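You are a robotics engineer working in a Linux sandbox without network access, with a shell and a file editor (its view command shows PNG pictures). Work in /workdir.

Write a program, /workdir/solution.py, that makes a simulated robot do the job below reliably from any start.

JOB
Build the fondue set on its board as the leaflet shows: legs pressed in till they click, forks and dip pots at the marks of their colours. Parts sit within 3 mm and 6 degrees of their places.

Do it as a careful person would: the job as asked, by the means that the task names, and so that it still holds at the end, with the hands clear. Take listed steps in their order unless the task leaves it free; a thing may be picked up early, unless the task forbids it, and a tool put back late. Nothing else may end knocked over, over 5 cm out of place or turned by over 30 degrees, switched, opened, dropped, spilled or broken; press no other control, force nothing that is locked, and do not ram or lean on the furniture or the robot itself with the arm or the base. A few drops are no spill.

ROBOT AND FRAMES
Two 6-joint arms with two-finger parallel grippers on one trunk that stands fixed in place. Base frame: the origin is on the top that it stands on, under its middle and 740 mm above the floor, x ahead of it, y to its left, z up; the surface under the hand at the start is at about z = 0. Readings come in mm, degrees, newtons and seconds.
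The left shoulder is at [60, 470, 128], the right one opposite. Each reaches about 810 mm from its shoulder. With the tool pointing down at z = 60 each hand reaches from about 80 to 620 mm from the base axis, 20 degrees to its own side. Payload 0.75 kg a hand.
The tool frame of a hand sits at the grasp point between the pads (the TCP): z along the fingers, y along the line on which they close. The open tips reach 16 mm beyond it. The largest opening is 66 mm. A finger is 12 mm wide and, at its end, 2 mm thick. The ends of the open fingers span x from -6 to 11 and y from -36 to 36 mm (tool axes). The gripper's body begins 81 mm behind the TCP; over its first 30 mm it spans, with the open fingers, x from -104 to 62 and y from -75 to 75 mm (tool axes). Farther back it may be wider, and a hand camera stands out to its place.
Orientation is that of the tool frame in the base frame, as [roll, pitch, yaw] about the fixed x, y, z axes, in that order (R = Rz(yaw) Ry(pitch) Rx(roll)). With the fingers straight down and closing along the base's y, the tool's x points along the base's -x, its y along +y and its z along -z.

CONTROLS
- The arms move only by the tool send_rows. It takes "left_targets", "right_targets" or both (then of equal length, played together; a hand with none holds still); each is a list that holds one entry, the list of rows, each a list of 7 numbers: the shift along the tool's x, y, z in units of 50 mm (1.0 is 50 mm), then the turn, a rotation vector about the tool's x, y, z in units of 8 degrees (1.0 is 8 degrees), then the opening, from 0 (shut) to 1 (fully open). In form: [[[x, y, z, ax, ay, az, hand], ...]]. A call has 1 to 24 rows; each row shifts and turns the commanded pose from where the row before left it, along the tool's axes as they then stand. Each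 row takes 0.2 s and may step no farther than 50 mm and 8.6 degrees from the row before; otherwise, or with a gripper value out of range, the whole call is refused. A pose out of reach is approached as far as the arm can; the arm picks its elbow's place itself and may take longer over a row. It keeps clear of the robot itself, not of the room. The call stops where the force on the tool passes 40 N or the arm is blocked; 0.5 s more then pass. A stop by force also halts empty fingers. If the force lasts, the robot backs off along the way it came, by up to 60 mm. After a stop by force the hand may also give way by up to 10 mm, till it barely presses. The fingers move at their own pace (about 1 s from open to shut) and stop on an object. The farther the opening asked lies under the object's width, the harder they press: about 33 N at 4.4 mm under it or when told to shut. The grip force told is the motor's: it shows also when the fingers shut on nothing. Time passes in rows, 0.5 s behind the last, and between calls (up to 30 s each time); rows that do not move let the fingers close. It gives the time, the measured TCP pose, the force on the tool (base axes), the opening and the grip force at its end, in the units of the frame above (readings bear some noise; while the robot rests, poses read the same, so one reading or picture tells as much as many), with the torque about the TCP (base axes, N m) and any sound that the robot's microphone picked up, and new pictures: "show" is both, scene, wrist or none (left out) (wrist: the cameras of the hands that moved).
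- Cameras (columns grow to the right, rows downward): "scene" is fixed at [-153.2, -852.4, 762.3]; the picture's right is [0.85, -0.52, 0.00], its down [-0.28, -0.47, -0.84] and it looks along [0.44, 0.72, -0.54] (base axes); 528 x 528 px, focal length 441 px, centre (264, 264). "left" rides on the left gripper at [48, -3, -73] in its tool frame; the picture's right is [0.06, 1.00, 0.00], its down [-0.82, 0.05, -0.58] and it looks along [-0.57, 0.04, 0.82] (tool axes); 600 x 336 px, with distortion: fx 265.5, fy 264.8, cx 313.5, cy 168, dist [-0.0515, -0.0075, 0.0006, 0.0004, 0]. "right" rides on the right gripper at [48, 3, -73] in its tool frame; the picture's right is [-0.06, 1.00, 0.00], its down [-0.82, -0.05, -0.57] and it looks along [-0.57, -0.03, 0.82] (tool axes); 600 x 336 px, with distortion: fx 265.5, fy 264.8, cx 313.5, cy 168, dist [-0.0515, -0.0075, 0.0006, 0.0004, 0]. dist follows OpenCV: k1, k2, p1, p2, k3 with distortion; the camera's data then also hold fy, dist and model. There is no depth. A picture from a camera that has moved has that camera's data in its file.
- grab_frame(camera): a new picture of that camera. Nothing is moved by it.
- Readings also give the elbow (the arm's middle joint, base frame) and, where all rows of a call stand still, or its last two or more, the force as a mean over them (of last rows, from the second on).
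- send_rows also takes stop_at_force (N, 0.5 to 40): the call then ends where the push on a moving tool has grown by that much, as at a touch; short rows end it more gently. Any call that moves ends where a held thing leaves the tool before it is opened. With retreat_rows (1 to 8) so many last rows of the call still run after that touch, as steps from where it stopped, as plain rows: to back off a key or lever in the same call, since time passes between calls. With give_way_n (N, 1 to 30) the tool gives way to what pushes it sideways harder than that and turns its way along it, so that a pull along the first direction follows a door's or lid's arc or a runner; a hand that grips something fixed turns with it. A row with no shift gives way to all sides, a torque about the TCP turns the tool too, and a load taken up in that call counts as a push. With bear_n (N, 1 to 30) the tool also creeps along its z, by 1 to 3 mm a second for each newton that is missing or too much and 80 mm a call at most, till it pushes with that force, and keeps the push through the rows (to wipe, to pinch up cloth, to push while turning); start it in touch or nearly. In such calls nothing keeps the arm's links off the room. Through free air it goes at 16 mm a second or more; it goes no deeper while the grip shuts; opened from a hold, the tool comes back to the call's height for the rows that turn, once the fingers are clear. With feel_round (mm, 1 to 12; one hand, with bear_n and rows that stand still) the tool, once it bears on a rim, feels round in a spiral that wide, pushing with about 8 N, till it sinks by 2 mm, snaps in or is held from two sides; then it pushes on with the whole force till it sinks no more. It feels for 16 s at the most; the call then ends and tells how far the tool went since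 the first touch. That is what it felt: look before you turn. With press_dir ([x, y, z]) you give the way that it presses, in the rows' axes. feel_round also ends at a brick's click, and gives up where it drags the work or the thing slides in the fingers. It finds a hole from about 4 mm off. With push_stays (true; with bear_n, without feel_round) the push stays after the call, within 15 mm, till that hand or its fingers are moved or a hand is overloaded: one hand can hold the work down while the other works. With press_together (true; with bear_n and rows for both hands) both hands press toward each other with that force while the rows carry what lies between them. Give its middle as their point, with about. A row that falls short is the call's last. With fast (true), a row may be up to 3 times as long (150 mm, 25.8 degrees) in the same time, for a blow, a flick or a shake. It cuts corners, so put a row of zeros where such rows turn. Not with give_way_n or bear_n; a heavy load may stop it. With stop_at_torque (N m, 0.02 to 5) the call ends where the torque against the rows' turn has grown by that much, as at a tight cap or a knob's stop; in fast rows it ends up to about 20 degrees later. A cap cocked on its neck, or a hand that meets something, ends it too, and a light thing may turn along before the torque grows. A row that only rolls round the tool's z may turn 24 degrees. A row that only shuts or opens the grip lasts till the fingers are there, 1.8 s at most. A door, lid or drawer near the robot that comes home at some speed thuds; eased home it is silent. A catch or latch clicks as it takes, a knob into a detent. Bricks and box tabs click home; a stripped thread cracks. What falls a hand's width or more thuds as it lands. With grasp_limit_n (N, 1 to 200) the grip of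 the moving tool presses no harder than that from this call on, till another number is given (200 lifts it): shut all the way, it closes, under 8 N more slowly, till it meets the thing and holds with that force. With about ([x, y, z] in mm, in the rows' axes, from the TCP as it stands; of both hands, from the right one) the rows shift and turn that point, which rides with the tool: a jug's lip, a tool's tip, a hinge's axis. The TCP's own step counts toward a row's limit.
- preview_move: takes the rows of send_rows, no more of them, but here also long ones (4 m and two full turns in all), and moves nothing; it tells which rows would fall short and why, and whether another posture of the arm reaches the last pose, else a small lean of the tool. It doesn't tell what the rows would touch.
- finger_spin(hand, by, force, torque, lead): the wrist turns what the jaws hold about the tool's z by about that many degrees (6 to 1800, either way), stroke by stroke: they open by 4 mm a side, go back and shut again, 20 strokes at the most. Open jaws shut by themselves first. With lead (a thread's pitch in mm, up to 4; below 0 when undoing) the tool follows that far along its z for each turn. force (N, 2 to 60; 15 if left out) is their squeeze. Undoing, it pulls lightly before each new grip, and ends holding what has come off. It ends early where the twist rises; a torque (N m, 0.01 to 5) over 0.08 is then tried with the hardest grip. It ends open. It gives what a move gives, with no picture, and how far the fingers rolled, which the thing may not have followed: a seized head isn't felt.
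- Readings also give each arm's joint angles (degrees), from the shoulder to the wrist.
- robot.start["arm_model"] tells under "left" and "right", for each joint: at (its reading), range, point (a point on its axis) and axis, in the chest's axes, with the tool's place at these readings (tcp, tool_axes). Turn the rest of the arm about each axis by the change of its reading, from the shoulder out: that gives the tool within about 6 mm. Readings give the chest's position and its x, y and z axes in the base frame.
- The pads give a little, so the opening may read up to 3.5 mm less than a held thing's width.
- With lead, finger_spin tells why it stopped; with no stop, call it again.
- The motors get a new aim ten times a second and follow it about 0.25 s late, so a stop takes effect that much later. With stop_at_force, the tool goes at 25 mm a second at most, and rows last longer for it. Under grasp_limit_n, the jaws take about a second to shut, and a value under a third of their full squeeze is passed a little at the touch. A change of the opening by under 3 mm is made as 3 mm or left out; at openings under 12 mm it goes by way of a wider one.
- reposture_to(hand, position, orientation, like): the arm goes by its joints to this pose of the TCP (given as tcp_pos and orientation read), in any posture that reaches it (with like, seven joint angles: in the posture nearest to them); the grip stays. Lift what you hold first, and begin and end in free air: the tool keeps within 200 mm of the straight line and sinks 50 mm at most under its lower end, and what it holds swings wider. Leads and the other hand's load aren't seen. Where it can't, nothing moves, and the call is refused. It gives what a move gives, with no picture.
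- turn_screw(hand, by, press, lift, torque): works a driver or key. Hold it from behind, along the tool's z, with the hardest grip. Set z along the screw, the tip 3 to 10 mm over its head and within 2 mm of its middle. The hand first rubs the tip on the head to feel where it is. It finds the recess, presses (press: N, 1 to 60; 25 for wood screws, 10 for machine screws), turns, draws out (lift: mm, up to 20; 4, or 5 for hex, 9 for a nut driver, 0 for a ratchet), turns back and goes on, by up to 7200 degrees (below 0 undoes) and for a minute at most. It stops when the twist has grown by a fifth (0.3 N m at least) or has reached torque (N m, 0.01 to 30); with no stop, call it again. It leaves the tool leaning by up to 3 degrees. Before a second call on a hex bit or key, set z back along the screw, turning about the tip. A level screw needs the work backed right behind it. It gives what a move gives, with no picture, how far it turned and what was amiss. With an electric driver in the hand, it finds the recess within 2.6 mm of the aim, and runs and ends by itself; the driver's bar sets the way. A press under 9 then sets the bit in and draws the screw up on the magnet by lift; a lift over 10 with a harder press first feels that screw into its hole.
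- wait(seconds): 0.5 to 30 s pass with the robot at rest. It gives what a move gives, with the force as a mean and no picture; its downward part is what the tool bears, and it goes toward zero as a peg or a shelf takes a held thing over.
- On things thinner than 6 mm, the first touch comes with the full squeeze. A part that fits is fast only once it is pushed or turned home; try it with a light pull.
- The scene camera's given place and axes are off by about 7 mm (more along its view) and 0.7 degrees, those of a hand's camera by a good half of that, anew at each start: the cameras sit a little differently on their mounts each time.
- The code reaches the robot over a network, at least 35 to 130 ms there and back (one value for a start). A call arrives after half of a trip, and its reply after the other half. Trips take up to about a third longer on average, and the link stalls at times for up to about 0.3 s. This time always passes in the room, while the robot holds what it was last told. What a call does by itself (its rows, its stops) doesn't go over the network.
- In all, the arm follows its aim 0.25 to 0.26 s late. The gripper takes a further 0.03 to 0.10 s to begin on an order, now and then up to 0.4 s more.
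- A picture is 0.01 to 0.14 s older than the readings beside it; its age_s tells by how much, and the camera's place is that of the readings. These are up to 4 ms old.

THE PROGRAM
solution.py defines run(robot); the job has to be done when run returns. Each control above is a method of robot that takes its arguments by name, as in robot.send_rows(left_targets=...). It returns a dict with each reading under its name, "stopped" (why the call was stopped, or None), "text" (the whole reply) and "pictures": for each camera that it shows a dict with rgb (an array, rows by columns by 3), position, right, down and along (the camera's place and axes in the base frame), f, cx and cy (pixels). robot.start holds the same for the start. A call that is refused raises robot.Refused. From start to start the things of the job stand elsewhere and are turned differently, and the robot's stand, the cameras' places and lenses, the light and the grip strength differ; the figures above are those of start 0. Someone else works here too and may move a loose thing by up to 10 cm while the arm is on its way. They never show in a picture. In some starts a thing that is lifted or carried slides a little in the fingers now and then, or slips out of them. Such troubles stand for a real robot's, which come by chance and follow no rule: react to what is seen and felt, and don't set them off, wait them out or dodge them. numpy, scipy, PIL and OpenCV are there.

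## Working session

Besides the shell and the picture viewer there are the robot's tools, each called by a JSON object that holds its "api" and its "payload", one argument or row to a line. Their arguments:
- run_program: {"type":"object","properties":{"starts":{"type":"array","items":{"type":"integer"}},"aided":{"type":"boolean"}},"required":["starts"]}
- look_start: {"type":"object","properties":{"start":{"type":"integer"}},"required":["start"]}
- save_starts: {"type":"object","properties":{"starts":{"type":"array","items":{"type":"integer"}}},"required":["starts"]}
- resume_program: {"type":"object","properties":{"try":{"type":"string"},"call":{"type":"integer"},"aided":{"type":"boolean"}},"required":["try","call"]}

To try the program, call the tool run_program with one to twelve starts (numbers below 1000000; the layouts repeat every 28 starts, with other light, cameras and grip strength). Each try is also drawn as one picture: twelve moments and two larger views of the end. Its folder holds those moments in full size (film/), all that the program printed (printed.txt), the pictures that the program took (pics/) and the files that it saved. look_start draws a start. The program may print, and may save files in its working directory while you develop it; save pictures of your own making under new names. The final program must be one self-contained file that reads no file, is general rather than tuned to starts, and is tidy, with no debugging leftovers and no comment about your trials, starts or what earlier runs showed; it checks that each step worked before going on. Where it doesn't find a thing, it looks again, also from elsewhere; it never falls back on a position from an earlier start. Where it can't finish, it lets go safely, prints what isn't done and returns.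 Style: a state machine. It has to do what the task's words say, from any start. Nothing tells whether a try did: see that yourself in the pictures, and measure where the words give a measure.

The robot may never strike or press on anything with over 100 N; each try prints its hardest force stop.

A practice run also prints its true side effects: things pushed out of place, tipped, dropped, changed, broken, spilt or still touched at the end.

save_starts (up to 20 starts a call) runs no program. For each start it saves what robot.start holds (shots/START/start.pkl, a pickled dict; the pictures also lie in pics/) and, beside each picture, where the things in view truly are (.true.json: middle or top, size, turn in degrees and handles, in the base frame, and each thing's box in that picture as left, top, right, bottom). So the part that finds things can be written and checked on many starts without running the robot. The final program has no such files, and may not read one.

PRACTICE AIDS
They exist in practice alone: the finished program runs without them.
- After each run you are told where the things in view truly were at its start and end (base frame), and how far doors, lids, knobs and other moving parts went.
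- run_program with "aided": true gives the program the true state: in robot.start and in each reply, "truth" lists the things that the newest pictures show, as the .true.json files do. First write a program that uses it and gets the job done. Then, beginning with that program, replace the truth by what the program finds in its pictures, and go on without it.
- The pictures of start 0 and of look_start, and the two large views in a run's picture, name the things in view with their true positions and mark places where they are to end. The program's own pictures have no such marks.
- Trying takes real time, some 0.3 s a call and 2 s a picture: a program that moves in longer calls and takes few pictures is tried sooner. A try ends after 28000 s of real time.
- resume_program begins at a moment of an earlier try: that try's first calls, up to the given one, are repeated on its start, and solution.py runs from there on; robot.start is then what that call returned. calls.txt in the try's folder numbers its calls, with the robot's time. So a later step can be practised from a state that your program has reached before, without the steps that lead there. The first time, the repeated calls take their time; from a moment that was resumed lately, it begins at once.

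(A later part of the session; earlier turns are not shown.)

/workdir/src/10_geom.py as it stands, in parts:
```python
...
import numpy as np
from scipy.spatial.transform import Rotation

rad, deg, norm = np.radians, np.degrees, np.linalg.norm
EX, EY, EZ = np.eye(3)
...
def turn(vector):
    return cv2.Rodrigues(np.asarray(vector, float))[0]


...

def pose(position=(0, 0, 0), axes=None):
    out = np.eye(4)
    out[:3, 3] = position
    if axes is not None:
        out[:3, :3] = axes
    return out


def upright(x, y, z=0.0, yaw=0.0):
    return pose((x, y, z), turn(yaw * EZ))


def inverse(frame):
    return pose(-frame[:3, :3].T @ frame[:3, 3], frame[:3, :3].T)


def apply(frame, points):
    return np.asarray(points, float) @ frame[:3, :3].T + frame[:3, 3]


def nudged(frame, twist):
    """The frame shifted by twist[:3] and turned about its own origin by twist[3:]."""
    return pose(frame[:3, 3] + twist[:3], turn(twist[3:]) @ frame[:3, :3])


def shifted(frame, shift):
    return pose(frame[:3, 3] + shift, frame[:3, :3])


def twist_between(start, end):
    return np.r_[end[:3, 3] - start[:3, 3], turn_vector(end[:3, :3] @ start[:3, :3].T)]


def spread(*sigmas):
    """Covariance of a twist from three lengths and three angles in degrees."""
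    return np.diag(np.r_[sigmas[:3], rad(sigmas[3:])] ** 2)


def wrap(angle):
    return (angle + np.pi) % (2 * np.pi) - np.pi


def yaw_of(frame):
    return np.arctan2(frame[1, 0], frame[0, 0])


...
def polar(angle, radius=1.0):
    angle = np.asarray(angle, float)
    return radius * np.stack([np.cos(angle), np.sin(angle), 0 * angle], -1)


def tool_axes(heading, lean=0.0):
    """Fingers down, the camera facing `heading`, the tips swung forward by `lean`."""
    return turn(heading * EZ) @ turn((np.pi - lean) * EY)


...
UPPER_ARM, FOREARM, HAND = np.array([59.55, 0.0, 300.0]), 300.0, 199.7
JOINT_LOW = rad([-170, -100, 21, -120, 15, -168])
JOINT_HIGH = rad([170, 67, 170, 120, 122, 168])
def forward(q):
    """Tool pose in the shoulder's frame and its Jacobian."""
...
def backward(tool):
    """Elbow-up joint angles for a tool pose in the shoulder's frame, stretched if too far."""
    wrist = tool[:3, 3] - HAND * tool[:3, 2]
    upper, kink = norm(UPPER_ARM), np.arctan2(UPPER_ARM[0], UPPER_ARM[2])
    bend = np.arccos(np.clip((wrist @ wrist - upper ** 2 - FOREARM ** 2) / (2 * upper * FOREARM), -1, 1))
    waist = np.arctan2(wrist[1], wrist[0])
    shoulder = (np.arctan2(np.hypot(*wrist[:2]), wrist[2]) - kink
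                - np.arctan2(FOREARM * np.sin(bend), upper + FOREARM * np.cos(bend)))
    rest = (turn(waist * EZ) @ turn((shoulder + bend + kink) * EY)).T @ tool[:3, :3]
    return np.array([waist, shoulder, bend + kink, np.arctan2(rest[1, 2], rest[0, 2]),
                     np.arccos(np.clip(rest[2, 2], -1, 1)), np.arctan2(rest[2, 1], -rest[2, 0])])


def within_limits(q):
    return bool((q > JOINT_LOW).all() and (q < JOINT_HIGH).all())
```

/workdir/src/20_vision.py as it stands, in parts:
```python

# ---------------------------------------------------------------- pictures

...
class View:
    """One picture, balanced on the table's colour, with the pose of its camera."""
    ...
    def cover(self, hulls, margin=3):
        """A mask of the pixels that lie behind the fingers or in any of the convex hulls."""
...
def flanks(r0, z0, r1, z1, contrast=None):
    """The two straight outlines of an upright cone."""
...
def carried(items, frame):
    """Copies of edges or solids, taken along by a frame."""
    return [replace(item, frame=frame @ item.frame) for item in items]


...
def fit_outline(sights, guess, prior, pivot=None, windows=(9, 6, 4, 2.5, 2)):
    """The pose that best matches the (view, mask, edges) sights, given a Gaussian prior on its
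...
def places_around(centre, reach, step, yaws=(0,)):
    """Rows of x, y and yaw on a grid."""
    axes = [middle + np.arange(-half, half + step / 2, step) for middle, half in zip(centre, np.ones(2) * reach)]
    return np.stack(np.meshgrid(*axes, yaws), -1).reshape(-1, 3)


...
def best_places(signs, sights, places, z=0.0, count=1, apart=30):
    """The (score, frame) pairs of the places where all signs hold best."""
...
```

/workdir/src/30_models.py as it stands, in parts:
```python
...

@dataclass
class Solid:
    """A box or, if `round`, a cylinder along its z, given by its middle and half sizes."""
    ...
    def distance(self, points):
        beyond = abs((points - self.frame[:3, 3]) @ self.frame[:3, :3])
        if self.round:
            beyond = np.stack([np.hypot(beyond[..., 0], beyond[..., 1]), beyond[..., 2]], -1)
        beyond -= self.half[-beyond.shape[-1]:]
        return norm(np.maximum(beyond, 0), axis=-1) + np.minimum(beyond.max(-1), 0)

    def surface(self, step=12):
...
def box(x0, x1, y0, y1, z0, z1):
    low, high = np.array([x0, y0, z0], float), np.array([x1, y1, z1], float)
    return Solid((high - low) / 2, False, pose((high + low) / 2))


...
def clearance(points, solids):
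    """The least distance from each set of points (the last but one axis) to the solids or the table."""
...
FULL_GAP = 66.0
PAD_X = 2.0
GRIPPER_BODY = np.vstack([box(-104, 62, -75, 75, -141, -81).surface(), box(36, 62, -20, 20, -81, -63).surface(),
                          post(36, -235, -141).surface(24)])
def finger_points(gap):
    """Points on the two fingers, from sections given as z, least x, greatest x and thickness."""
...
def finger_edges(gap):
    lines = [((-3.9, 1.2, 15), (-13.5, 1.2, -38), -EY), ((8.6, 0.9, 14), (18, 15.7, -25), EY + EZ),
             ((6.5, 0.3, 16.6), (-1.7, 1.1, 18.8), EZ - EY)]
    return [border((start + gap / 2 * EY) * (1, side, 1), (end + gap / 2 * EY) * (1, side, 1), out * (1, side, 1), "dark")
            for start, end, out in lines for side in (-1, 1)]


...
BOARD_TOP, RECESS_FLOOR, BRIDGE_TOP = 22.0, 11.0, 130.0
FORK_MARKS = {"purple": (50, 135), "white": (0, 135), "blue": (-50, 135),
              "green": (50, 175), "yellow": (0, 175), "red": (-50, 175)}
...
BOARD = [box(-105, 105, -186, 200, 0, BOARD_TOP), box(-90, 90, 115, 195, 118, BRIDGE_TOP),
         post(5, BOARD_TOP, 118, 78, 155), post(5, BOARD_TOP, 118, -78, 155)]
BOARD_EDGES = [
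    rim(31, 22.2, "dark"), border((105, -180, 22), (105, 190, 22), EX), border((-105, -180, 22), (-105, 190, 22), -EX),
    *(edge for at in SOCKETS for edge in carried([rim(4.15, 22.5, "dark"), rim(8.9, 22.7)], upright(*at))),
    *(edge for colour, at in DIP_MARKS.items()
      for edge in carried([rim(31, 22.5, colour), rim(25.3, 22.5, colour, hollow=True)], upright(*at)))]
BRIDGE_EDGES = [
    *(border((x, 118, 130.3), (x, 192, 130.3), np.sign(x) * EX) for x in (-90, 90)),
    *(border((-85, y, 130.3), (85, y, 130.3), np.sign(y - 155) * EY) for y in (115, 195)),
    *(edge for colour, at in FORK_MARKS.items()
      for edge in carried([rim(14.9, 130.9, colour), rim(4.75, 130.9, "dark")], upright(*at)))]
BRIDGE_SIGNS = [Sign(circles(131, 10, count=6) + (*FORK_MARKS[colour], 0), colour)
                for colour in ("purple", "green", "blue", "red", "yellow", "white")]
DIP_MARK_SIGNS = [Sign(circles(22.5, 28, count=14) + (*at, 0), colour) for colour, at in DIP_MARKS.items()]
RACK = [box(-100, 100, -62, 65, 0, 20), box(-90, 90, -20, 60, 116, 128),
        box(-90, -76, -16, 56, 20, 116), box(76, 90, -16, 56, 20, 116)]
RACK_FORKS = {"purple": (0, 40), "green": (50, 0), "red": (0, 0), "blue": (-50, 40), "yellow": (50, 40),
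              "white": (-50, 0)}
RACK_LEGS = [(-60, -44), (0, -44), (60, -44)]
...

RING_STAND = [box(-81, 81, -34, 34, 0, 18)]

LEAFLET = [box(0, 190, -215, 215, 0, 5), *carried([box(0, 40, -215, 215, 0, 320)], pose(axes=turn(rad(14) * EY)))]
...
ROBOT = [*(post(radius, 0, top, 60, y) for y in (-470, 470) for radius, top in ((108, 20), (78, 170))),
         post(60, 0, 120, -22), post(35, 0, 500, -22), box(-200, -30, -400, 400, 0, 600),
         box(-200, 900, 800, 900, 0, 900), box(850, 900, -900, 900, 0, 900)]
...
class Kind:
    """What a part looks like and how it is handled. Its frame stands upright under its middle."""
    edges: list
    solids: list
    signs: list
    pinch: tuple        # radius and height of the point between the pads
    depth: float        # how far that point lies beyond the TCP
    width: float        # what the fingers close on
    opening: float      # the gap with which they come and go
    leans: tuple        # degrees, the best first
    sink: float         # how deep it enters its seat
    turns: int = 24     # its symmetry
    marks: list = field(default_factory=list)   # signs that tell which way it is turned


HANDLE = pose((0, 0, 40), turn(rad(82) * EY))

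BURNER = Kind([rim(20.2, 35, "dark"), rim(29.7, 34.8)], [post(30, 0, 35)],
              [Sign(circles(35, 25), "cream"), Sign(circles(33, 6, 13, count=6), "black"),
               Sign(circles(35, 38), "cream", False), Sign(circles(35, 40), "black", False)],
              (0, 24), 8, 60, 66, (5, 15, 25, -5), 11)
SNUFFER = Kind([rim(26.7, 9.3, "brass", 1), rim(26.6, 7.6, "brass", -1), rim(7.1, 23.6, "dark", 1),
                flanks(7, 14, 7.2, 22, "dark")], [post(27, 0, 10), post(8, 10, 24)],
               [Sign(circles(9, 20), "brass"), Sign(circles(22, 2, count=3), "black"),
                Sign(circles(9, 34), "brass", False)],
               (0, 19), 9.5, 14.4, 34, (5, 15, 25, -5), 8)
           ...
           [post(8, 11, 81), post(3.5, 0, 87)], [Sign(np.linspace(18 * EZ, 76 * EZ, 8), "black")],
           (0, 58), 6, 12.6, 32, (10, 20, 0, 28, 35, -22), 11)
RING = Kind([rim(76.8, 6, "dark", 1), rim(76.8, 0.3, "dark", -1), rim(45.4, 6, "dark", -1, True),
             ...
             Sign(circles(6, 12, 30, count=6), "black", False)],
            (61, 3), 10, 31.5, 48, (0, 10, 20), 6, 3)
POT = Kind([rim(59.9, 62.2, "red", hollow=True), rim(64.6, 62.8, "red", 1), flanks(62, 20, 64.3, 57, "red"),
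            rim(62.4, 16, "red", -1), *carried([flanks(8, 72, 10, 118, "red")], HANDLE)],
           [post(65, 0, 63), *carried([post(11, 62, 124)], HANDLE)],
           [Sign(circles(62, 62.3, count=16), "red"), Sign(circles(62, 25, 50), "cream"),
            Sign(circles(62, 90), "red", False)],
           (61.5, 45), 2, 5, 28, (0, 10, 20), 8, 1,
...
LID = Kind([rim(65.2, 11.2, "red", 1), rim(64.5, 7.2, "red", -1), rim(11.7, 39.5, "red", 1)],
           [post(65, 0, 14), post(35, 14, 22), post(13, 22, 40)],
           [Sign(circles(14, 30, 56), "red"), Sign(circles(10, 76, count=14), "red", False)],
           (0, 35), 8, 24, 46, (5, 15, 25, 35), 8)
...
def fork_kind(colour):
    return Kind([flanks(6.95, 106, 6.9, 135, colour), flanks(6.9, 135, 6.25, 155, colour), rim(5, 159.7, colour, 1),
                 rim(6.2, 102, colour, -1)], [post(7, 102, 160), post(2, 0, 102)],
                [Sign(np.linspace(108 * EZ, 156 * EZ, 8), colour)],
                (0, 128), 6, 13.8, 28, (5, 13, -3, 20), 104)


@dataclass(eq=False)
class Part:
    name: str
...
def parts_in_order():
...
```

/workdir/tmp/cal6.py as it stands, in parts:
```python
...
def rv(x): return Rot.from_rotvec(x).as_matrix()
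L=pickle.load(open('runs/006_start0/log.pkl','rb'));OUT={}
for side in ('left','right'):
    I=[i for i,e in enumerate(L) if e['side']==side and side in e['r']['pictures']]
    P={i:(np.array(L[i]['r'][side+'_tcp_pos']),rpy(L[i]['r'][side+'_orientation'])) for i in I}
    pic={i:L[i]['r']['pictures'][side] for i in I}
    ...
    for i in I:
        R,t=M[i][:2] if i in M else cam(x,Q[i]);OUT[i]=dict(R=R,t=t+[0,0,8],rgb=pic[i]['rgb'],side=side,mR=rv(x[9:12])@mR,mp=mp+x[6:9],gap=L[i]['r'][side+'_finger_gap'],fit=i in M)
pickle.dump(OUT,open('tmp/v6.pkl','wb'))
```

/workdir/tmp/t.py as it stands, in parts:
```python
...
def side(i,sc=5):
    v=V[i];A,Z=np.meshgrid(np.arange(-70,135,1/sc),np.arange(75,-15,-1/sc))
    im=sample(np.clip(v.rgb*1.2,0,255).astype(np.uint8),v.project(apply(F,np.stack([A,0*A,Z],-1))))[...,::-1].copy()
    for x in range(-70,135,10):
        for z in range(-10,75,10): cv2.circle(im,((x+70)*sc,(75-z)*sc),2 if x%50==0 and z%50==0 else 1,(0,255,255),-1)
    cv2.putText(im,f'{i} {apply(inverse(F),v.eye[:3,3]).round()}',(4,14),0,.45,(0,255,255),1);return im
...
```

View /workdir/tmp/a.png

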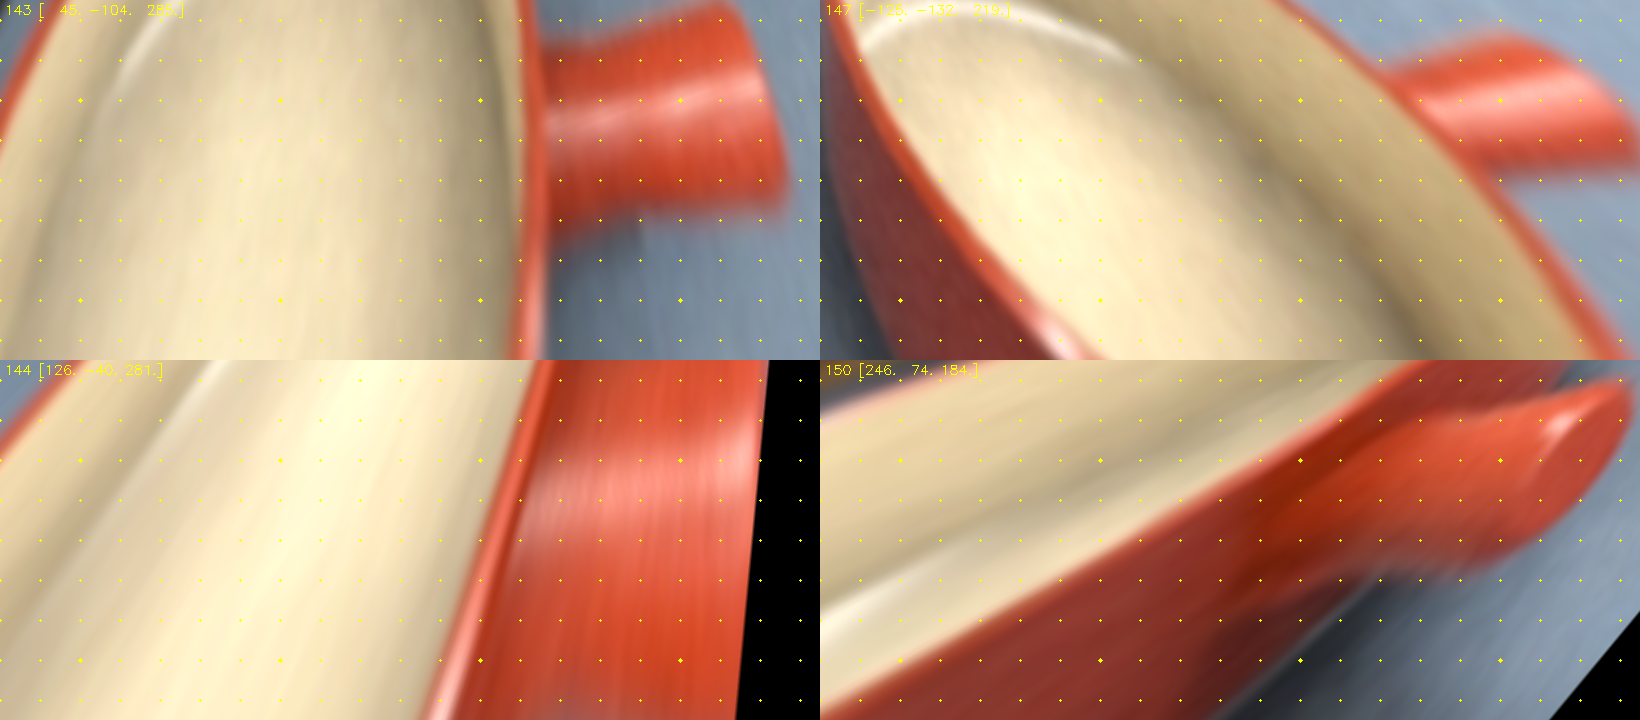

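```bash
cd /workdir; python3 - <<'E'
import pickle
st=pickle.load(open('shots/3/start.pkl','rb'));print([k for k in st])
L=pickle.load(open('runs/006_start0/log.pkl','rb'));print(L[-2]['r']['text'])
s=open('src/30_models.py').read()
s=s.replace('HANDLE = pose((0, 0, 40)','HANDLE = pose((0, 0, 32.5)').replace('flanks(8, 72, 10, 118, "red")','flanks(8.1, 80, 9.6, 116, "red")')
open('src/30_models.py','w').write(s)
E
cat > src/40_arm.py <<'E'


# ---------------------------------------------------------------- one arm

JOINT_NOISE = rad([0.04, 0.04, 0.04, 0.08, 0.08, 0.08])
JOINT_DRIFT = rad([0.12, 0.12, 0.12, 0.3, 0.3, 0.3])
LEAST_STEP = rad(0.07)
JOINT_SETS = [list(joints) for count in range(1, 7) for joints in combinations(range(6), count)]


class Halted(Exception):
    """A move didn't run to its end."""


class Arm:
    """Moves by joint angles, making up for friction, and knows where its tool truly is."""

    def __init__(self, robot, side):
        self.robot, self.side = robot, side
        self.shoulder = pose(np.add(robot.start["chest position"], (60, 470 if side == "left" else -470, 0)))
        self.base = shifted(self.shoulder, -300 * EX)
        self.offsets, self.drift = np.zeros((2, 6))
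        self.doubt = np.diag(JOINT_DRIFT ** 2)
        self.read(robot.start)
        self.aim, self.looked_from = self.q.copy(), self.q.copy()
        self.way, self.extra_lag = np.ones(6, int), np.zeros((2, 6))
        self.opening, self.gains = FULL_GAP, np.ones(3)
        picture = robot.start["pictures"][side]
        axes = Rotation.from_matrix(np.column_stack([picture[key] for key in ("right", "down", "along")]))
        self.mount = inverse(self.shoulder @ forward(self.q)[0]) @ pose(picture["position"], axes.as_matrix())

    def read(self, reply):
        self.reply = reply
        q = rad(np.delete(self.reading("joint angles"), 2)) * ((-1, 1, 1, -1, 1, -1) if self.side == "left" else 1)
        tool, jacobian = forward(q)
        miss = self.reading("tcp_pos") - (self.shoulder @ tool)[:3, 3]
        self.q = q + np.linalg.lstsq(jacobian[:3], miss, rcond=0.05)[0]
        self.gap = float(self.reading("finger_gap"))

    def reading(self, name):
        return np.array(self.reply[f"{self.side}_{name}"], float)

    def tool_at(self, q):
        return self.base @ forward(q + self.offsets + self.drift)[0]

    @property
    def tool(self):
        return self.tool_at(self.q)

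    def joints_for(self, tool):
        return backward(inverse(self.base) @ tool) - self.offsets - self.drift

    def jacobian(self, point=(0, 0, 0)):
        """In the board's axes, for a point that rides with the tool."""
        jacobian = np.kron(np.eye(2), self.base[:3, :3]) @ forward(self.q + self.offsets + self.drift)[1]
        jacobian[:3] += np.cross(jacobian[3:].T, self.tool[:3, :3] @ point).T
        return jacobian

    def lag(self, q):
        """How far the aim has to lie beyond q for each joint to get there in its present way."""
        reach = UPPER_ARM[0] * np.cos(q[1]) + UPPER_ARM[2] * np.sin(q[1]) + FOREARM * np.sin(q[1] + q[2])
        usual = rad([[-0.13, -0.005 * max(reach, 150), -0.7, -0.23, -0.2, -0.25], [0.13, 0, 0, 0.23, 0.2, 0.25]])
        return (usual + self.extra_lag)[self.way, np.arange(6)]

    def send(self, rows, **options):
        """Plays rows of shift (mm), turn (radians) and the present opening."""
        for first in range(0, len(rows), 24):
            scaled = [[*(row[:3] / 50).tolist(), *(deg(row[3:]) / 8).tolist(), self.opening / FULL_GAP]
                      for row in rows[first:first + 24]]
            self.read(self.robot.send_rows(**{f"{self.side}_targets": [scaled]}, **options))
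            trace("send", self, rows=len(scaled), options=options)  #D
            if self.reply["stopped"] and not options:
                reason = self.reply["stopped"]
                self.retake_aim()
                raise Halted(reason)

    def retake_aim(self):
        """Puts the commanded pose where the arm is, so that it is known again."""
        position, orientation = self.reading("tcp_pos"), self.reading("orientation")
        self.read(self.robot.reposture_to(hand=self.side, position=position.tolist(), orientation=orientation.tolist(),
                                          like=self.reading("joint angles").tolist()))
        axes = Rotation.from_euler("xyz", orientation, degrees=True).as_matrix()
        self.aim = backward(inverse(self.shoulder) @ pose(position, axes))
        trace("retake", self)  #D

    def follow(self, path, free=True):
        """Runs through joint angles, one row each. What is missed in free air is made up next time."""
        at, moved, rows = self.q.copy(), np.zeros(6, bool), []
        for goal in path:
            moving = abs(goal - at) > LEAST_STEP
            self.way[moving] = (goal > at)[moving]
            at[moving] = goal[moving]
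            moved |= moving
            aim = np.where(moving, goal + self.lag(goal), self.aim)
            rows += rows_between(self.aim, aim)
            self.aim = aim
        self.send(rows + [np.zeros(6)])
        trace("follow", self, at=at, moved=moved, free=free)  #D
        if free:
            missed = np.clip(at - self.q, -0.03, 0.03) * moved
            self.extra_lag += missed * np.where(self.way == [[0], [1]], 1, 0.5)
            self.extra_lag = np.clip(self.extra_lag, -0.06, 0.06)

    def sweep(self, corners):
        """Runs smoothly through joint angles that may lie far apart."""
        dense = np.vstack([np.linspace(a, b, 12, endpoint=False) for a, b in zip([self.q, *corners], corners)]
                          + [corners[-1]])
        tools = [forward(q)[0] for q in dense]
        steps = [twist_between(a, b) for a, b in zip(tools, tools[1:])]
        rows = np.cumsum([0] + [max(norm(step[:3]) / 32, deg(norm(step[3:])) / 6, deg(abs(change).max()) / 7, 1e-6)
                                for step, change in zip(steps, np.diff(dense, axis=0))])
        count = int(rows[-1]) + 4
        pace = np.minimum(np.minimum(np.arange(1, count + 1), np.arange(count, 0, -1)), 4)
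        marks = np.cumsum(pace) / pace.sum() * rows[-1]
        self.follow(np.column_stack([np.interp(marks, rows, angles) for angles in dense.T]))

    def straight(self, goal, step=8.0, free=True):
        """Moves the tool along a line, `step` mm a row."""
        start = self.tool
        twist = twist_between(start, goal)
        count = int(max(norm(twist[:3]) / step, deg(norm(twist[3:])) / 3)) + 1
        shares = [min(0.3 / max(norm(twist[:3]), 1e-6), 0.5 / count), *np.arange(1, count + 1) / count]
        self.follow([self.joints_for(nudged(start, share * twist)) for share in shares], free)

    def settle(self, goal, point, tolerance=0.6, tries=7):
        """Brings a point of the tool to its place, using only the joints that are worth waking."""
        weights = np.array([1, 1, 0.4, 45, 45, 45])
        for _ in range(tries):
            miss = weights * twist_between(self.tool @ pose(point), goal @ pose(point))
            if norm(miss) < tolerance:
                break
            slopes = weights[:, None] * self.jacobian(point)
            least, best = miss @ miss, None
            for joints in JOINT_SETS:
                step = np.zeros(6)
                step[joints] = np.linalg.lstsq(slopes[:, joints], miss, rcond=None)[0]
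                scatter = np.where((step > 0) == self.way, rad(0.04), rad([0.07, 0.25, 0.12, 0.1, 0.1, 0.1]))
                cost = norm(miss - slopes @ step) ** 2 + norm((slopes * scatter)[:, joints]) ** 2
                if cost < least and abs(step[joints]).min() > LEAST_STEP:
                    least, best = cost, step
            if best is None:
                break
            self.follow([self.q + best])
        trace("settled", self, miss=twist_between(self.tool @ pose(point), goal @ pose(point)), tries=_)  #D

    def grip(self, opening):
        if opening != self.opening:
            self.opening = float(opening)
            self.send([np.zeros(6)] * 3)

    def look(self):
        self.read(self.robot.grab_frame(camera=self.side))
        view = View(self.reply["pictures"][self.side], self.tool @ self.mount, self.gains)
        self.gains = view.gains
        view.hidden = view.cover([apply(self.tool, finger) for finger in finger_points(self.gap)], 2)
        trace("look", self, view=view)  #D
        return view

    def correct(self, view, solids):
        """Takes up what the board, if it is in view, tells about the joints' present errors."""
        kept = np.exp(-norm(self.q - self.looked_from) / 0.7)
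        self.drift, self.looked_from = kept * self.drift, self.q.copy()
        self.doubt = kept ** 2 * self.doubt + np.diag((1 - kept ** 2) * JOINT_DRIFT ** 2 + JOINT_NOISE ** 2)
        view.eye, jacobian, tool = self.tool @ self.mount, self.jacobian(), self.tool
        prior = jacobian @ self.doubt @ jacobian.T + spread(0.1, 0.1, 0.1, 0.02, 0.02, 0.02)
        fit = fit_outline(board_sights(view, solids), pose(), prior, tool[:3, 3], (6, 4, 2.5, 2))
        trace("correct", self, view=view, fit=fit, tool=tool)  #D
        if fit.matched > 15 and fit.share > 0.45:
            gain = self.doubt @ jacobian.T @ np.linalg.inv(prior)
            self.drift += gain @ twist_between(tool, inverse(fit.frame) @ tool)
            self.doubt -= gain @ (prior - fit.covariance) @ gain.T
            view.eye = self.tool @ self.mount


def rows_between(start, end):
    """Rows that take the commanded pose from one set of joint angles to the next."""
    before, after = forward(start)[0], forward(end)[0]
    step = twist_between(pose(), inverse(before) @ after)
    if norm(step[:3]) < 48 and norm(step[3:]) < rad(8.4):
        return [step]
    return rows_between(start, (start + end) / 2) + rows_between((start + end) / 2, end)


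def board_sights(view, solids):
    """The board's and the bridge's edges, each with a mask of what may stand before them."""
    solids = [solid for solid in solids if solid is not BOARD[0]]
    above = [solid for solid in solids if solid.top > BRIDGE_TOP + 1]
    return [(view, view.cover([solid.surface(20) for solid in some]), edges)
            for some, edges in ((solids, BOARD_EDGES), (above, BRIDGE_EDGES))]


# ---------------------------------------------------------------- calibration

class Calibration:
    """Finds an arm's place, its joints' offsets and its camera's seat from pictures of the board."""

    def __init__(self, arm):
        self.arm, self.shots, self.sightings = arm, [], []
        view = arm.look()
        tool = arm.tool
        fit = fit_outline([(view, 0 * view.hidden, finger_edges(arm.gap))], tool, spread(5, 5, 5, 0.3, 0.3, 0.3),
                          view.eye[:3, 3], (32, 24, 16, 10, 6, 3, 2))
        self.mount_doubt = np.full(3, 4.0)
        if fit.share > 0.5:
            arm.mount, self.mount_doubt = inverse(fit.frame) @ view.eye, np.full(3, 1.0)
        trace("fingers", arm, view=view, fit=fit)  #D
        self.first_base, self.first_mount, self.unknowns = arm.base, arm.mount, np.zeros(17)

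    def model(self, unknowns):
        return (nudged(self.first_base, unknowns[:6]), np.r_[0, unknowns[6:11]],
                nudged(self.first_mount, unknowns[11:]))

    def eye(self, unknowns, q):
        base, offsets, mount = self.model(unknowns)
        return base @ forward(q + offsets)[0] @ mount

    def add(self):
        """Takes a picture and uses it if it shows the board. Tells whether it did."""
        view = self.arm.look()
        self.shots.append((self.arm.q, view))
        places = places_around((0, 0), 56 if self.sightings else (120, 320), 4, rad(np.arange(-12, 13, 3)))
        guesses = [pose()] * bool(self.sightings)
        for signs in (BRIDGE_SIGNS, DIP_MARK_SIGNS):
            guesses += [frame for score, frame in best_places(signs, [(view, view.hidden)], places) if score > 0.3]
        found = self.sight(self.arm.q, view, guesses, (16, 12, 9, 6, 4, 2.5, 2))
        if found:
            self.solve()
        return found

    def sight(self, q, view, guesses, windows):
        eye, fits = view.eye, []
        for guess in guesses:
            view.eye = inverse(guess) @ eye
            fit = fit_outline(board_sights(view, BOARD), pose(), spread(15, 15, 15, 4, 4, 4), view.eye[:3, 3], windows)
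            fits.append((fit, inverse(fit.frame) @ view.eye))
        fit, view.eye = max(fits, key=lambda entry: entry[0].matched, default=(None, eye))
        trace("sight", self.arm, view=view, fit=fit)  #D
        if fit is None or fit.matched < 100 or fit.share < 0.6:
            return False
        self.sightings.append((q, view.eye, fit.covariance))
        return True

    def solve(self):
        whitening = []
        for q, eye, covariance in self.sightings:
            slopes = np.column_stack([twist_between(self.eye(self.unknowns, q), self.eye(self.unknowns, q + change))
                                      for change in np.diag(JOINT_NOISE)])
            whitening.append(np.linalg.inv(np.linalg.cholesky(2 * covariance + slopes @ slopes.T)))
        doubts = np.r_[1e3, 1e3, 2, rad([0.4, 0.4, 8, 0.3, 0.3, 4, 4, 4]), self.mount_doubt, rad([0.4, 0.4, 0.4])]

        def misses(unknowns):
            return np.concatenate([unknowns / doubts] + [weights @ twist_between(self.eye(unknowns, q), eye)
                                                         for weights, (q, eye, _) in zip(whitening, self.sightings)])
        self.unknowns = least_squares(misses, self.unknowns, x_scale=np.minimum(doubts, 10), loss="soft_l1", f_scale=2).x
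        self.arm.base, self.arm.offsets, self.arm.mount = self.model(self.unknowns)
        trace("calib", self.arm, x=self.unknowns, res=misses(self.unknowns))  #D

    def finish(self):
        """Measures all pictures anew from the model so far, and gives them with their final poses."""
        self.sightings = []
        for q, view in self.shots:
            view.eye = self.eye(self.unknowns, q)
            self.sight(q, view, [pose()], (6, 4, 2.5, 2))
        self.solve()
        for q, view in self.shots:
            view.eye = self.eye(self.unknowns, q)
        return [view for _, view in self.shots]
E
sed -i 's/^from scipy.spatial.transform import Rotation/from scipy.optimize import least_squares\nfrom scipy.spatial.transform import Rotation/' src/10_geom.py
cat > src/50_plan.py <<'E'


# ---------------------------------------------------------------- planning

HEADINGS = rad(np.arange(0, 360, 15))
STANDOFF, HOVER = 55.0, 14.0
WANTED_ROOM = np.array([6.0, 14.0, 30.0, 12.0])     # round the tips, the fingers, the body and links, the load


def room_around(arm, angles, gap, solids, load=None):
    """For each set of joint angles, the room that the tips, the fingers, the body and the load have."""
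    tools = np.array([arm.tool_at(q) for q in angles])
    fingers = np.vstack(finger_points(gap))
    groups = [fingers[fingers[:, 2] > 5], fingers[fingers[:, 2] <= 5], GRIPPER_BODY] + [load] * (load is not None)
    groups = [points @ tools[:, :3, :3].transpose(0, 2, 1) + tools[:, None, :3, 3] for points in groups]
    elbows = apply(arm.base, [turn(q[0] * EZ) @ turn(q[1] * EY) @ UPPER_ARM for q in angles])
    wrists = tools[:, :3, 3] - HAND * tools[:, :3, 2]
    links = [np.linspace(elbows, wrists, 12, axis=1), np.linspace(elbows, (elbows + arm.base[:3, 3]) / 2, 6, axis=1)]
    groups[2] = np.concatenate([groups[2], *(link - 32 * EZ for link in links)], 1)
    return np.column_stack([clearance(points, solids) for points in groups])


def reaches(q):
    return within_limits(q) and q[2] > rad(26)


def pose_costs(arm, tools, gap, solids):
    """How awkward and how tight each tool pose is; infinite where it can't be taken."""
    angles = np.array([arm.joints_for(tool) for tool in tools])
    costs, good = np.full(len(tools), np.inf), np.array([reaches(q) for q in angles])
    if good.any():
        room = room_around(arm, angles[good], gap, solids) / WANTED_ROOM[:3]
        q = deg(angles[good])
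        awkward = (np.maximum(45 - q[:, 2], 0) / 25) ** 2 + (q[:, 3] / 70) ** 2 + (q[:, 5] / 170) ** 4
        costs[good] = np.where(room.min(1) > 0.2, awkward + 6 * (np.maximum(1 - room, 0) ** 2).sum(1), np.inf)
    return costs


def grasp_pose(kind, angle, hand, lean):
    """The tool's pose in a part's frame: at an angle round the part, facing either way along its rim."""
    axes = tool_axes(angle + hand * np.pi / 2, rad(lean))
    return pose(polar(angle, kind.pinch[0]) + kind.pinch[1] * EZ - axes @ (PAD_X, 0, kind.depth), axes)


def grasp_styles(kind):
    return list(product((1, -1) if kind.pinch[0] else (1,), kind.leans))


def backed_off(tool, distance=STANDOFF):
    return tool @ pose(-distance * EZ)


def handling_costs(arm, kind, grips, frames, solids):
    """The cost of coming to, holding and raising a part, for pairs of its frames and tool poses in them."""
    tools = [frame @ grip for frame, grip in zip(frames, grips)]
    costs = pose_costs(arm, tools, kind.opening, solids)
    for change in (backed_off, lambda tool: shifted(tool, (kind.sink + HOVER) * EZ)):
        good = np.flatnonzero(np.isfinite(costs))
        if len(good):
            costs[good] += 0.4 * pose_costs(arm, [change(tools[k]) for k in good], kind.opening, solids)
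    return costs


def grasp_costs(arm, kind, frame, solids):
    """Costs by style and angle for a part at this frame. A handle keeps the fingers away."""
    grips = [grasp_pose(kind, angle, *style) for style in grasp_styles(kind) for angle in HEADINGS]
    return handling_costs(arm, kind, grips, [frame] * len(grips), solids).reshape(-1, len(HEADINGS))


def style_costs(kind):
    costs = np.array([[0.4 * kind.leans.index(lean)] * len(HEADINGS) for _, lean in grasp_styles(kind)])
    if kind is POT:
        costs[:, abs(wrap(HEADINGS)) < rad(35)] = np.inf
    return costs


def best_transfer(kind, picks, places, turns):
    """The least cost, style, angle and turn (in steps of HEADINGS) to take a part and set it down."""
    table = np.array([style_costs(kind) + picks + np.roll(places, -steps, 1) for steps in turns])
    which, style, angle = np.unravel_index(table.argmin(), table.shape)
    return table.min(), style, angle, turns[which]


@dataclass
class Transfer:
    arm: Arm
    grasp: np.ndarray       # the tool's pose in the part's frame
    goal: np.ndarray
    final: bool


def resting_places(part, solids):
    """Where one arm can leave a part for the other: in the bridge's holes if it can't stand by itself."""
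    if part.kind.width < 15 and part.kind is not SNUFFER:
        return [upright(*at, BRIDGE_TOP - part.kind.hangs) for at in FORK_MARKS.values()
                if all(solid.distance(np.r_[at, BRIDGE_TOP + 20]) > 10 for solid in solids)]
    spots = [(x, y, 0) for x in range(-240, 200, 40) for y in range(-440, 441, 40)]
    spots += [(x, y, BOARD_TOP) for x in (-34, 34) for y in (-125, -155) if part.kind in (POT, LID)]
    spots += [(x, 155, BRIDGE_TOP) for x in (-50, 0, 50) if part.kind in (BURNER, SNUFFER)]
    return [upright(*spot) for spot in spots if stands_free(part.kind.solids[:1], upright(*spot), solids)]


def stands_free(shape, frame, solids):
    points = apply(frame, np.vstack([solid.surface() for solid in shape]))
    others = [solid for solid in solids if solid.top > frame[2, 3] + 1]
    return clearance(points + 40 * EZ, carried(others, pose(40 * EZ))) > 16 and all(
        solid.distance(frame[:3, 3] + 3 * EZ) > 16 for solid in others)


def plan_transfer(arms, part, solids):
    """The next move of a part: to its seat, or else to a place from which the other arm gets it there."""
    kind, count = part.kind, len(HEADINGS)
    seat_turns = range(0, count, count // kind.turns)
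    picks = {arm: grasp_costs(arm, kind, part.frame, solids) for arm in arms}
    seats = {arm: grasp_costs(arm, kind, part.seat, solids) for arm in arms}
    options = [(best_transfer(kind, picks[arm], seats[arm], seat_turns), arm, part.seat, True) for arm in arms]
    if min(option[0][0] for option in options) > 10:
        for giver, taker in (arms, arms[::-1]):
            if np.isinf(picks[giver].min() + seats[taker].min()):
                continue
            rests = sorted(resting_places(part, solids),
                           key=lambda rest: max(norm(rest[:2, 3] - arm.base[:2, 3]) for arm in arms))
            for rest in rests[:10]:
                given, taken = (grasp_costs(arm, kind, rest, solids) for arm in (giver, taker))
                for steps in range(count if kind.turns < count else 1):
                    first = best_transfer(kind, picks[giver], given, [steps] if kind.turns < count else range(count))
                    second = best_transfer(kind, np.roll(taken, -steps, 1), seats[taker], seat_turns)
                    if np.isfinite(first[0] + second[0]) and (
                            kind is not POT or stands_free(kind.solids, rest @ upright(0, 0, 0, HEADINGS[steps]), solids)):
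                        options.append(((first[0] + second[0] + 6, *first[1:]), giver, rest, False))
    (cost, style, angle, steps), arm, goal, final = min(options, key=lambda option: option[0][0])
    trace("plan", arm, part=part.name, cost=cost, style=grasp_styles(kind)[style], angle=15 * angle, steps=steps, goal=goal[:3, 3], final=final)  #D
    if np.isinf(cost):
        return None
    grasp = grasp_pose(kind, HEADINGS[angle], *grasp_styles(kind)[style])
    return Transfer(arm, grasp, goal @ upright(0, 0, 0, HEADINGS[steps]), final)


def plan_path(arm, goal, gap, solids, load=None):
    """Corners of a path in joint angles with room on all sides; less is asked near its ends."""
    ends = np.array([arm.q, goal])
    end_room = room_around(arm, ends, gap, solids, load)
    end_places = np.array([arm.tool_at(q)[:3, 3] for q in ends])

    def raised(q, rise, pull, lean):
        tool = arm.tool_at(q)
        outward = polar(q[0] + yaw_of(arm.base))
        moved = nudged(tool, np.r_[rise * EZ - pull * outward, rad(lean) * np.cross(outward, EZ)])
        angles = arm.joints_for(moved)
        angles[5] = q[5] + wrap(angles[5] - q[5])
        return np.clip(angles, JOINT_LOW + rad([0, 0, 5, 0, 0, 0]), JOINT_HIGH)

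    def shortfall(corners):
        dense = np.vstack([np.linspace(a, b, int(np.abs((b - a) * (500, 500, 400, 250, 250, 120)).max() / 14) + 2)
                           for a, b in zip([ends[0], *corners], corners)])
        away = norm(np.array([arm.tool_at(q)[:3, 3] for q in dense])[:, None] - end_places, axis=-1)
        wanted = np.minimum((np.minimum(end_room, 14) - 2 + 0.15 * away[:, :, None]).min(1), 24)
        room = room_around(arm, dense, gap, solids, load)
        return (wanted - room).max(), (room - np.minimum(end_room.min(0) - 2, 3)).min()

    random = np.random.default_rng(0)
    lifts = [(), *([(rise, pull, 0)] * 2 for rise, pull in ((30, 0), (70, 0), (120, 0), (120, 70), (180, 40), (180, 120))),
             *random.uniform((0, -30, -8), (240, 200, 25), (60, 2, 3))]
    best = None
    for lift in lifts:
        corners = [raised(q, *how) for q, how in zip(ends, lift)]
        if len(lift):
            corners = [raised(ends[0], min(lift[0][0], 25), 0, 0), *corners, raised(goal, min(lift[1][0], 25), 0, 0)]
        short, spare = shortfall([*corners, goal])
        if spare > 0 and (best is None or short < best[0]):
            best = (short, [*corners, goal])
            if short <= 0:
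                break
    trace("path", arm, short=best and best[0], lift=lift)  #D
    return best and best[1]


def viewpoints(arm, target, distance, solids, leans=(0, 15, 30)):
    """Joint angles from which the camera has the target between its fingers' tips, the best first."""
    sight = arm.mount[:3, 3] + distance * np.array([-np.sin(rad(21)), 0, np.cos(rad(21))])
    styles = list(product(HEADINGS, leans))
    tools = [pose(target - axes @ sight, axes) for axes in (tool_axes(heading, rad(lean)) for heading, lean in styles)]
    costs = pose_costs(arm, tools, FULL_GAP + 30, solids) + [abs(lean) / 30 for _, lean in styles]
    return [arm.joints_for(tools[k]) for k in np.argsort(costs) if costs[k] < 5]


def most_varied(candidates, count):
    """The first candidate, and those that differ most from all chosen before."""
    chosen = candidates[:1]
    while len(chosen) < min(count, len(candidates)):
        chosen.append(max(candidates, key=lambda q: min(norm((q - other) * (2, 1, 1, 2, 2, 1)) for other in chosen)))
    return chosen


def overlook(arm, bearing, radius, heading=0, height=300, lean=0):
    """Joint angles high above the table. Bearing and heading count in degrees towards the other arm."""
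    inward = -1 if arm.side == "left" else 1
    place = polar(rad(inward * bearing), radius) + (height - arm.shoulder[2, 3]) * EZ
    return backward(pose(place, tool_axes(rad(inward * (bearing + heading)), rad(lean)))) - arm.offsets
E
python3 - <<'E'
s=open('/workdir/src/30_models.py').read()
s=s.replace('''@dataclass
class Kind:''','''@dataclass(eq=False)
class Kind:''').replace('''    marks: list = field(default_factory=list)   # signs that tell which way it is turned
''','''    marks: list = field(default_factory=list)   # signs that tell which way it is turned
    hangs: float = 0    # how deep it hangs in a hole of the bridge, if it can't stand by itself
''').replace('(10, 20, 0, 28, 35, -22), 11)','(10, 20, 0, 28, 35, -22), 11, hangs=11)').replace('(5, 13, -3, 20), 104)','(5, 13, -3, 20), 102, hangs=102)')
open('/workdir/src/30_models.py','w').write(s)
s=open('/workdir/src/50_plan.py').read()
s=s.replace('if part.kind.width < 15 and part.kind is not SNUFFER:','if part.kind.hangs:')
open('/workdir/src/50_plan.py','w').write(s)
E
cat >> dev/lib.py <<'E'
def trace(*a,**k): pass
E
cat > tmp/plan_all.py <<'E'
import sys;sys.path.insert(0,'dev')
import lib
from lib import *
import json,time,types
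Bd=pickle.load(open('tmp/boards.pkl','rb'))
def world(s):
    st=pickle.load(open(f'shots/{s}/start.pkl','rb'));T={}
    for c in ('scene','left','right'):
        for t in json.load(open(f'shots/{s}/pics/000_{c}.true.json'))['things']: T[t['name']]=t
    W=inverse(upright(*Bd[s][0]));arms=[Arm(types.SimpleNamespace(start=st),x) for x in ('left','right')]
    for a in arms: a.base=W@a.shoulder;a.q=overlook(a,0,250)
    P=parts_in_order();fix=BOARD+carried(ROBOT,W)+carried(LEAFLET,upright(190,80))
    fk=[(n,t) for n,t in T.items() if 'fork' in n];n,t=fk[0];yaw=rad(t['yaw']+90)
    rack=W@upright(*t['centre'][:2],0,yaw)@upright(*-np.array(RACK_FORKS[n.split()[0]]));fix+=carried(RACK,rack)
    for p in P:
        c=p.name.split()[0]
        if c=='leg': p.frame=rack@upright(*RACK_LEGS[int(p.name[-1])-1],9)
        elif 'fork' in p.name: p.frame=rack@upright(*RACK_FORKS[c],26)
        else:
            m=[t for n,t in T.items() if n.endswith(p.name) and (p.name!='pot' or n=='fondue pot') or p.name=='snuffer' and 'snuff' in n]
            if not m: continue
            t=m[0];p.frame=W@upright(*t['centre'][:2],t['foot_top_z'][0],rad(t['yaw']+90))
            if p.name=='pot': p.frame=p.frame@upright(-29,0)
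            if 'ring' in p.name: fix+=carried(RING_STAND,shifted(p.frame,-18*EZ))
    return arms,P,fix
if __name__=='__main__':
  log=[];lib.trace=lambda n,a,**k:log.append((n,a.side,k))
  for s in map(int,sys.argv[1:]):
    arms,P,fix=world(s);o=[];t0=time.time()
    for p in P:
        if p.frame is None: o.append(p.name[:6]+'?');continue
        txt=''
        for leg in range(3):
            so=fix+[x for q in P if q is not p for x in q.solids];t=plan_transfer(arms,p,so);k=[l for l in log if l[0]=='plan'][-1][2]
            if t is None: txt+='XXX';break
            txt+=f"{t.arm.side[0].upper()}{k['style'][1]}:{k['cost']:.0f}"+('' if t.final else f"@{k['goal'].astype(int).tolist()}".replace(' ',''))
            a=t.arm;load=apply(inverse(t.grasp),np.vstack([x.surface() for x in p.kind.solids]));up=(p.kind.sink+HOVER)*EZ
            for goal,g,so2,ld,nxt in ((backed_off(p.frame@t.grasp),p.kind.opening,so+p.solids,None,shifted(p.frame@t.grasp,up)),(shifted(t.goal@t.grasp,up),p.kind.width,so,load,backed_off(t.goal@t.grasp))):
                c=plan_path(a,a.joints_for(goal),g,so2,ld);sh=log[-1][2]['short']
                if c is None: txt+='(NOPATH)'
                elif sh>0: txt+=f'(s{sh:.0f})'
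                a.q=a.joints_for(nxt)
            p.frame=t.goal
            if t.final: break
        p.frame=p.seat;o.append(p.name[:2]+p.name[-1]+' '+txt)
    print(s,Bd[s][0].round(),round(time.time()-t0),'s',' | '.join(o),flush=True)
E
time python3 tmp/plan_all.py 0 1 4
```

```text
['stopped', 'text', 't', 'left_tcp_pos', 'left_orientation', 'left_force', 'left_ft_torque', 'left_finger_gap', 'left_grasp_force', 'left_joint angles', 'left_elbow', 'right_tcp_pos', 'right_orientation', 'right_force', 'right_ft_torque', 'right_finger_gap', 'right_grasp_force', 'right_joint angles', 'right_elbow', 'chest position', 'chest axes', 'pictures', 'arm_model']
t: 575.2
left_tcp_pos: [331.6, 400.5, 275.0]
left_orientation: [179.9, -1.1, 160.1]
left_force: [-0.6, -0.1, -0.1]
left_mean force: [-0.11, -0.11, 0.01]
left_ft_torque: [-0.02, -0.01, -0.02]
left_finger_gap: 66.1
left_grasp_force: 0.0
left_joint angles: [14.5, -13.7, 0.0, 95.8, -0.2, 99.0, -5.5]
left_elbow: [47.0, 473.0, 433.9]
right_tcp_pos: [297.3, -20.1, 107.8]
right_orientation: [-180.0, -1.7, -119.8]
right_force: [0.2, 0.1, -0.2]
right_mean force: [0.35, 0.41, 0.05]
right_ft_torque: [0.0, 0.11, 0.0]
right_finger_gap: 0.0
right_grasp_force: 26.7
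right_joint angles: [62.2, 33.9, 0.0, 63.1, 0.1, 84.7, 1.9]
right_elbow: [161.0, -278.0, 344.2]
right joints allow a turn about the tool's z of: [170.0, -170.0]
chest position: [0.0, 0.1, 128.2]
chest axes: [[1.0, 0.0, 0.0], [0.0, 1.0, 0.0], [0.0, 0.0, 1.0]]
0 [328.  67.] 78 s bur L-5:4 | snr L5:3 | le1 L35:5(s2) | le2 L35:5(s4) | le3 L35:6(s7) | trg XXX | pot R0:0 | lid R25:1 | blt R5:1 | yet R-5:5 | grt R5:1 | puk L5:0(s1) | whk L5:0 | blk L5:0 | grk L5:0 | yek L5:0 | rek L5:0
1 [316. 138.] 49 s bur L5:2 | snr L5:2 | le1 XXX | le2 L35:5(s6) | le3 L35:6(s3) | trg XXX | pot R0:6@[-34,-155,22]L0:0 | lid R35:2 | blt R5:1 | yet R5:3 | grt R5:1 | puk L13:1 | whk L5:0 | blk L5:0 | grk L5:0 | yek L5:0 | rek L5:0
4 [ 324. -136.] 61 s bur L5:8@[-50,155,130]R5:2 | snr L5:8@[-50,155,130]R5:2 | le1 L35:11@[0,135,119](s2)R10:0 | le2 L35:11@[0,135,119]R10:0 | le3 L35:11@[0,135,119](s2)R10:0 | trg XXX | pot R0:0 | lid R5:0 | blt R5:1 | yet R5:3 | grt R5:1 | puk L5:8@[-50,175,28]R20:1(s6) | whk L20:2 | blk L13:0 | grk L13:1 | yek L13:0 | rek L5:0
real	3m9.090s
user	2m56.802s
sys	0m1.097s
```

```bash
cd /workdir; python3 - <<'E'
s=open('/workdir/src/30_models.py').read()
s=s.replace('RING_STAND = [box(-81, 81, -34, 34, 0, 18)]','RING_STAND = [box(-81, 81, 22, 34, 0, 18), box(-81, 81, -34, -22, 0, 18), box(-11, 11, -22, 22, 0, 12)]')
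s=s.replace('(61, 3), 10, 31.5, 48,','(61, 3), 10, 31.5, 44,')
open('/workdir/src/30_models.py','w').write(s)
E
python3 -m cProfile -s tottime tmp/plan_all.py 1 | head -24
```

```text
1 [316. 138.] 54 s bur L5:2 | snr L5:2 | le1 XXX | le2 L35:5(s6) | le3 L35:6(s3) | trg L0:0 | pot R0:6@[-34,-155,22]L0:0 | lid R35:2 | blt R5:1 | yet R5:3 | grt R5:1 | puk L13:1 | whk L5:0 | blk L5:0 | grk L5:0 | yek L5:0 | rek L5:0
         12016876 function calls (12000629 primitive calls) in 54.951 seconds

   Ordered by: internal time

   ncalls  tottime  percall  cumtime  percall filename:lineno(function)
   302361   27.437    0.000   27.437    0.000 {method 'reduce' of 'numpy.ufunc' objects}
    27020    9.867    0.000   37.192    0.001 30_models.py:12(distance)
   421031    2.507    0.000    2.507    0.000 {Rodrigues}
    46760    1.379    0.000    8.589    0.000 _linalg.py:2623(norm)
    49435    1.211    0.000    5.820    0.000 10_geom.py:98(forward)
   135904    0.944    0.000    0.944    0.000 {built-in method numpy.array}
    92454    0.912    0.000    0.993    0.000 shape_base.py:380(stack)
      453    0.823    0.002   45.319    0.100 50_plan.py:10(room_around)
     2009    0.769    0.000   40.482    0.020 30_models.py:42(clearance)
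    50179    0.574    0.000    2.073    0.000 numeric.py:1556(cross)
    23072    0.553    0.000    3.547    0.000 30_models.py:19(surface)
   304336    0.552    0.000    0.861    0.000 numeric.py:1420(normalize_axis_tuple)
   134344    0.551    0.000    0.551    0.000 {built-in method builtins.abs}
    19466    0.524    0.000    1.084    0.000 10_geom.py:113(backward)
    60701    0.472    0.000    1.410    0.000 20_vision.py:212(circles)
   151443    0.351    0.000    1.374    0.000 numeric.py:1482(moveaxis)
    72483    0.336    0.000    0.750    0.000 10_geom.py:81(polar)
    38050    0.306    0.000    0.477    0.000 function_base.py:26(linspace)
```

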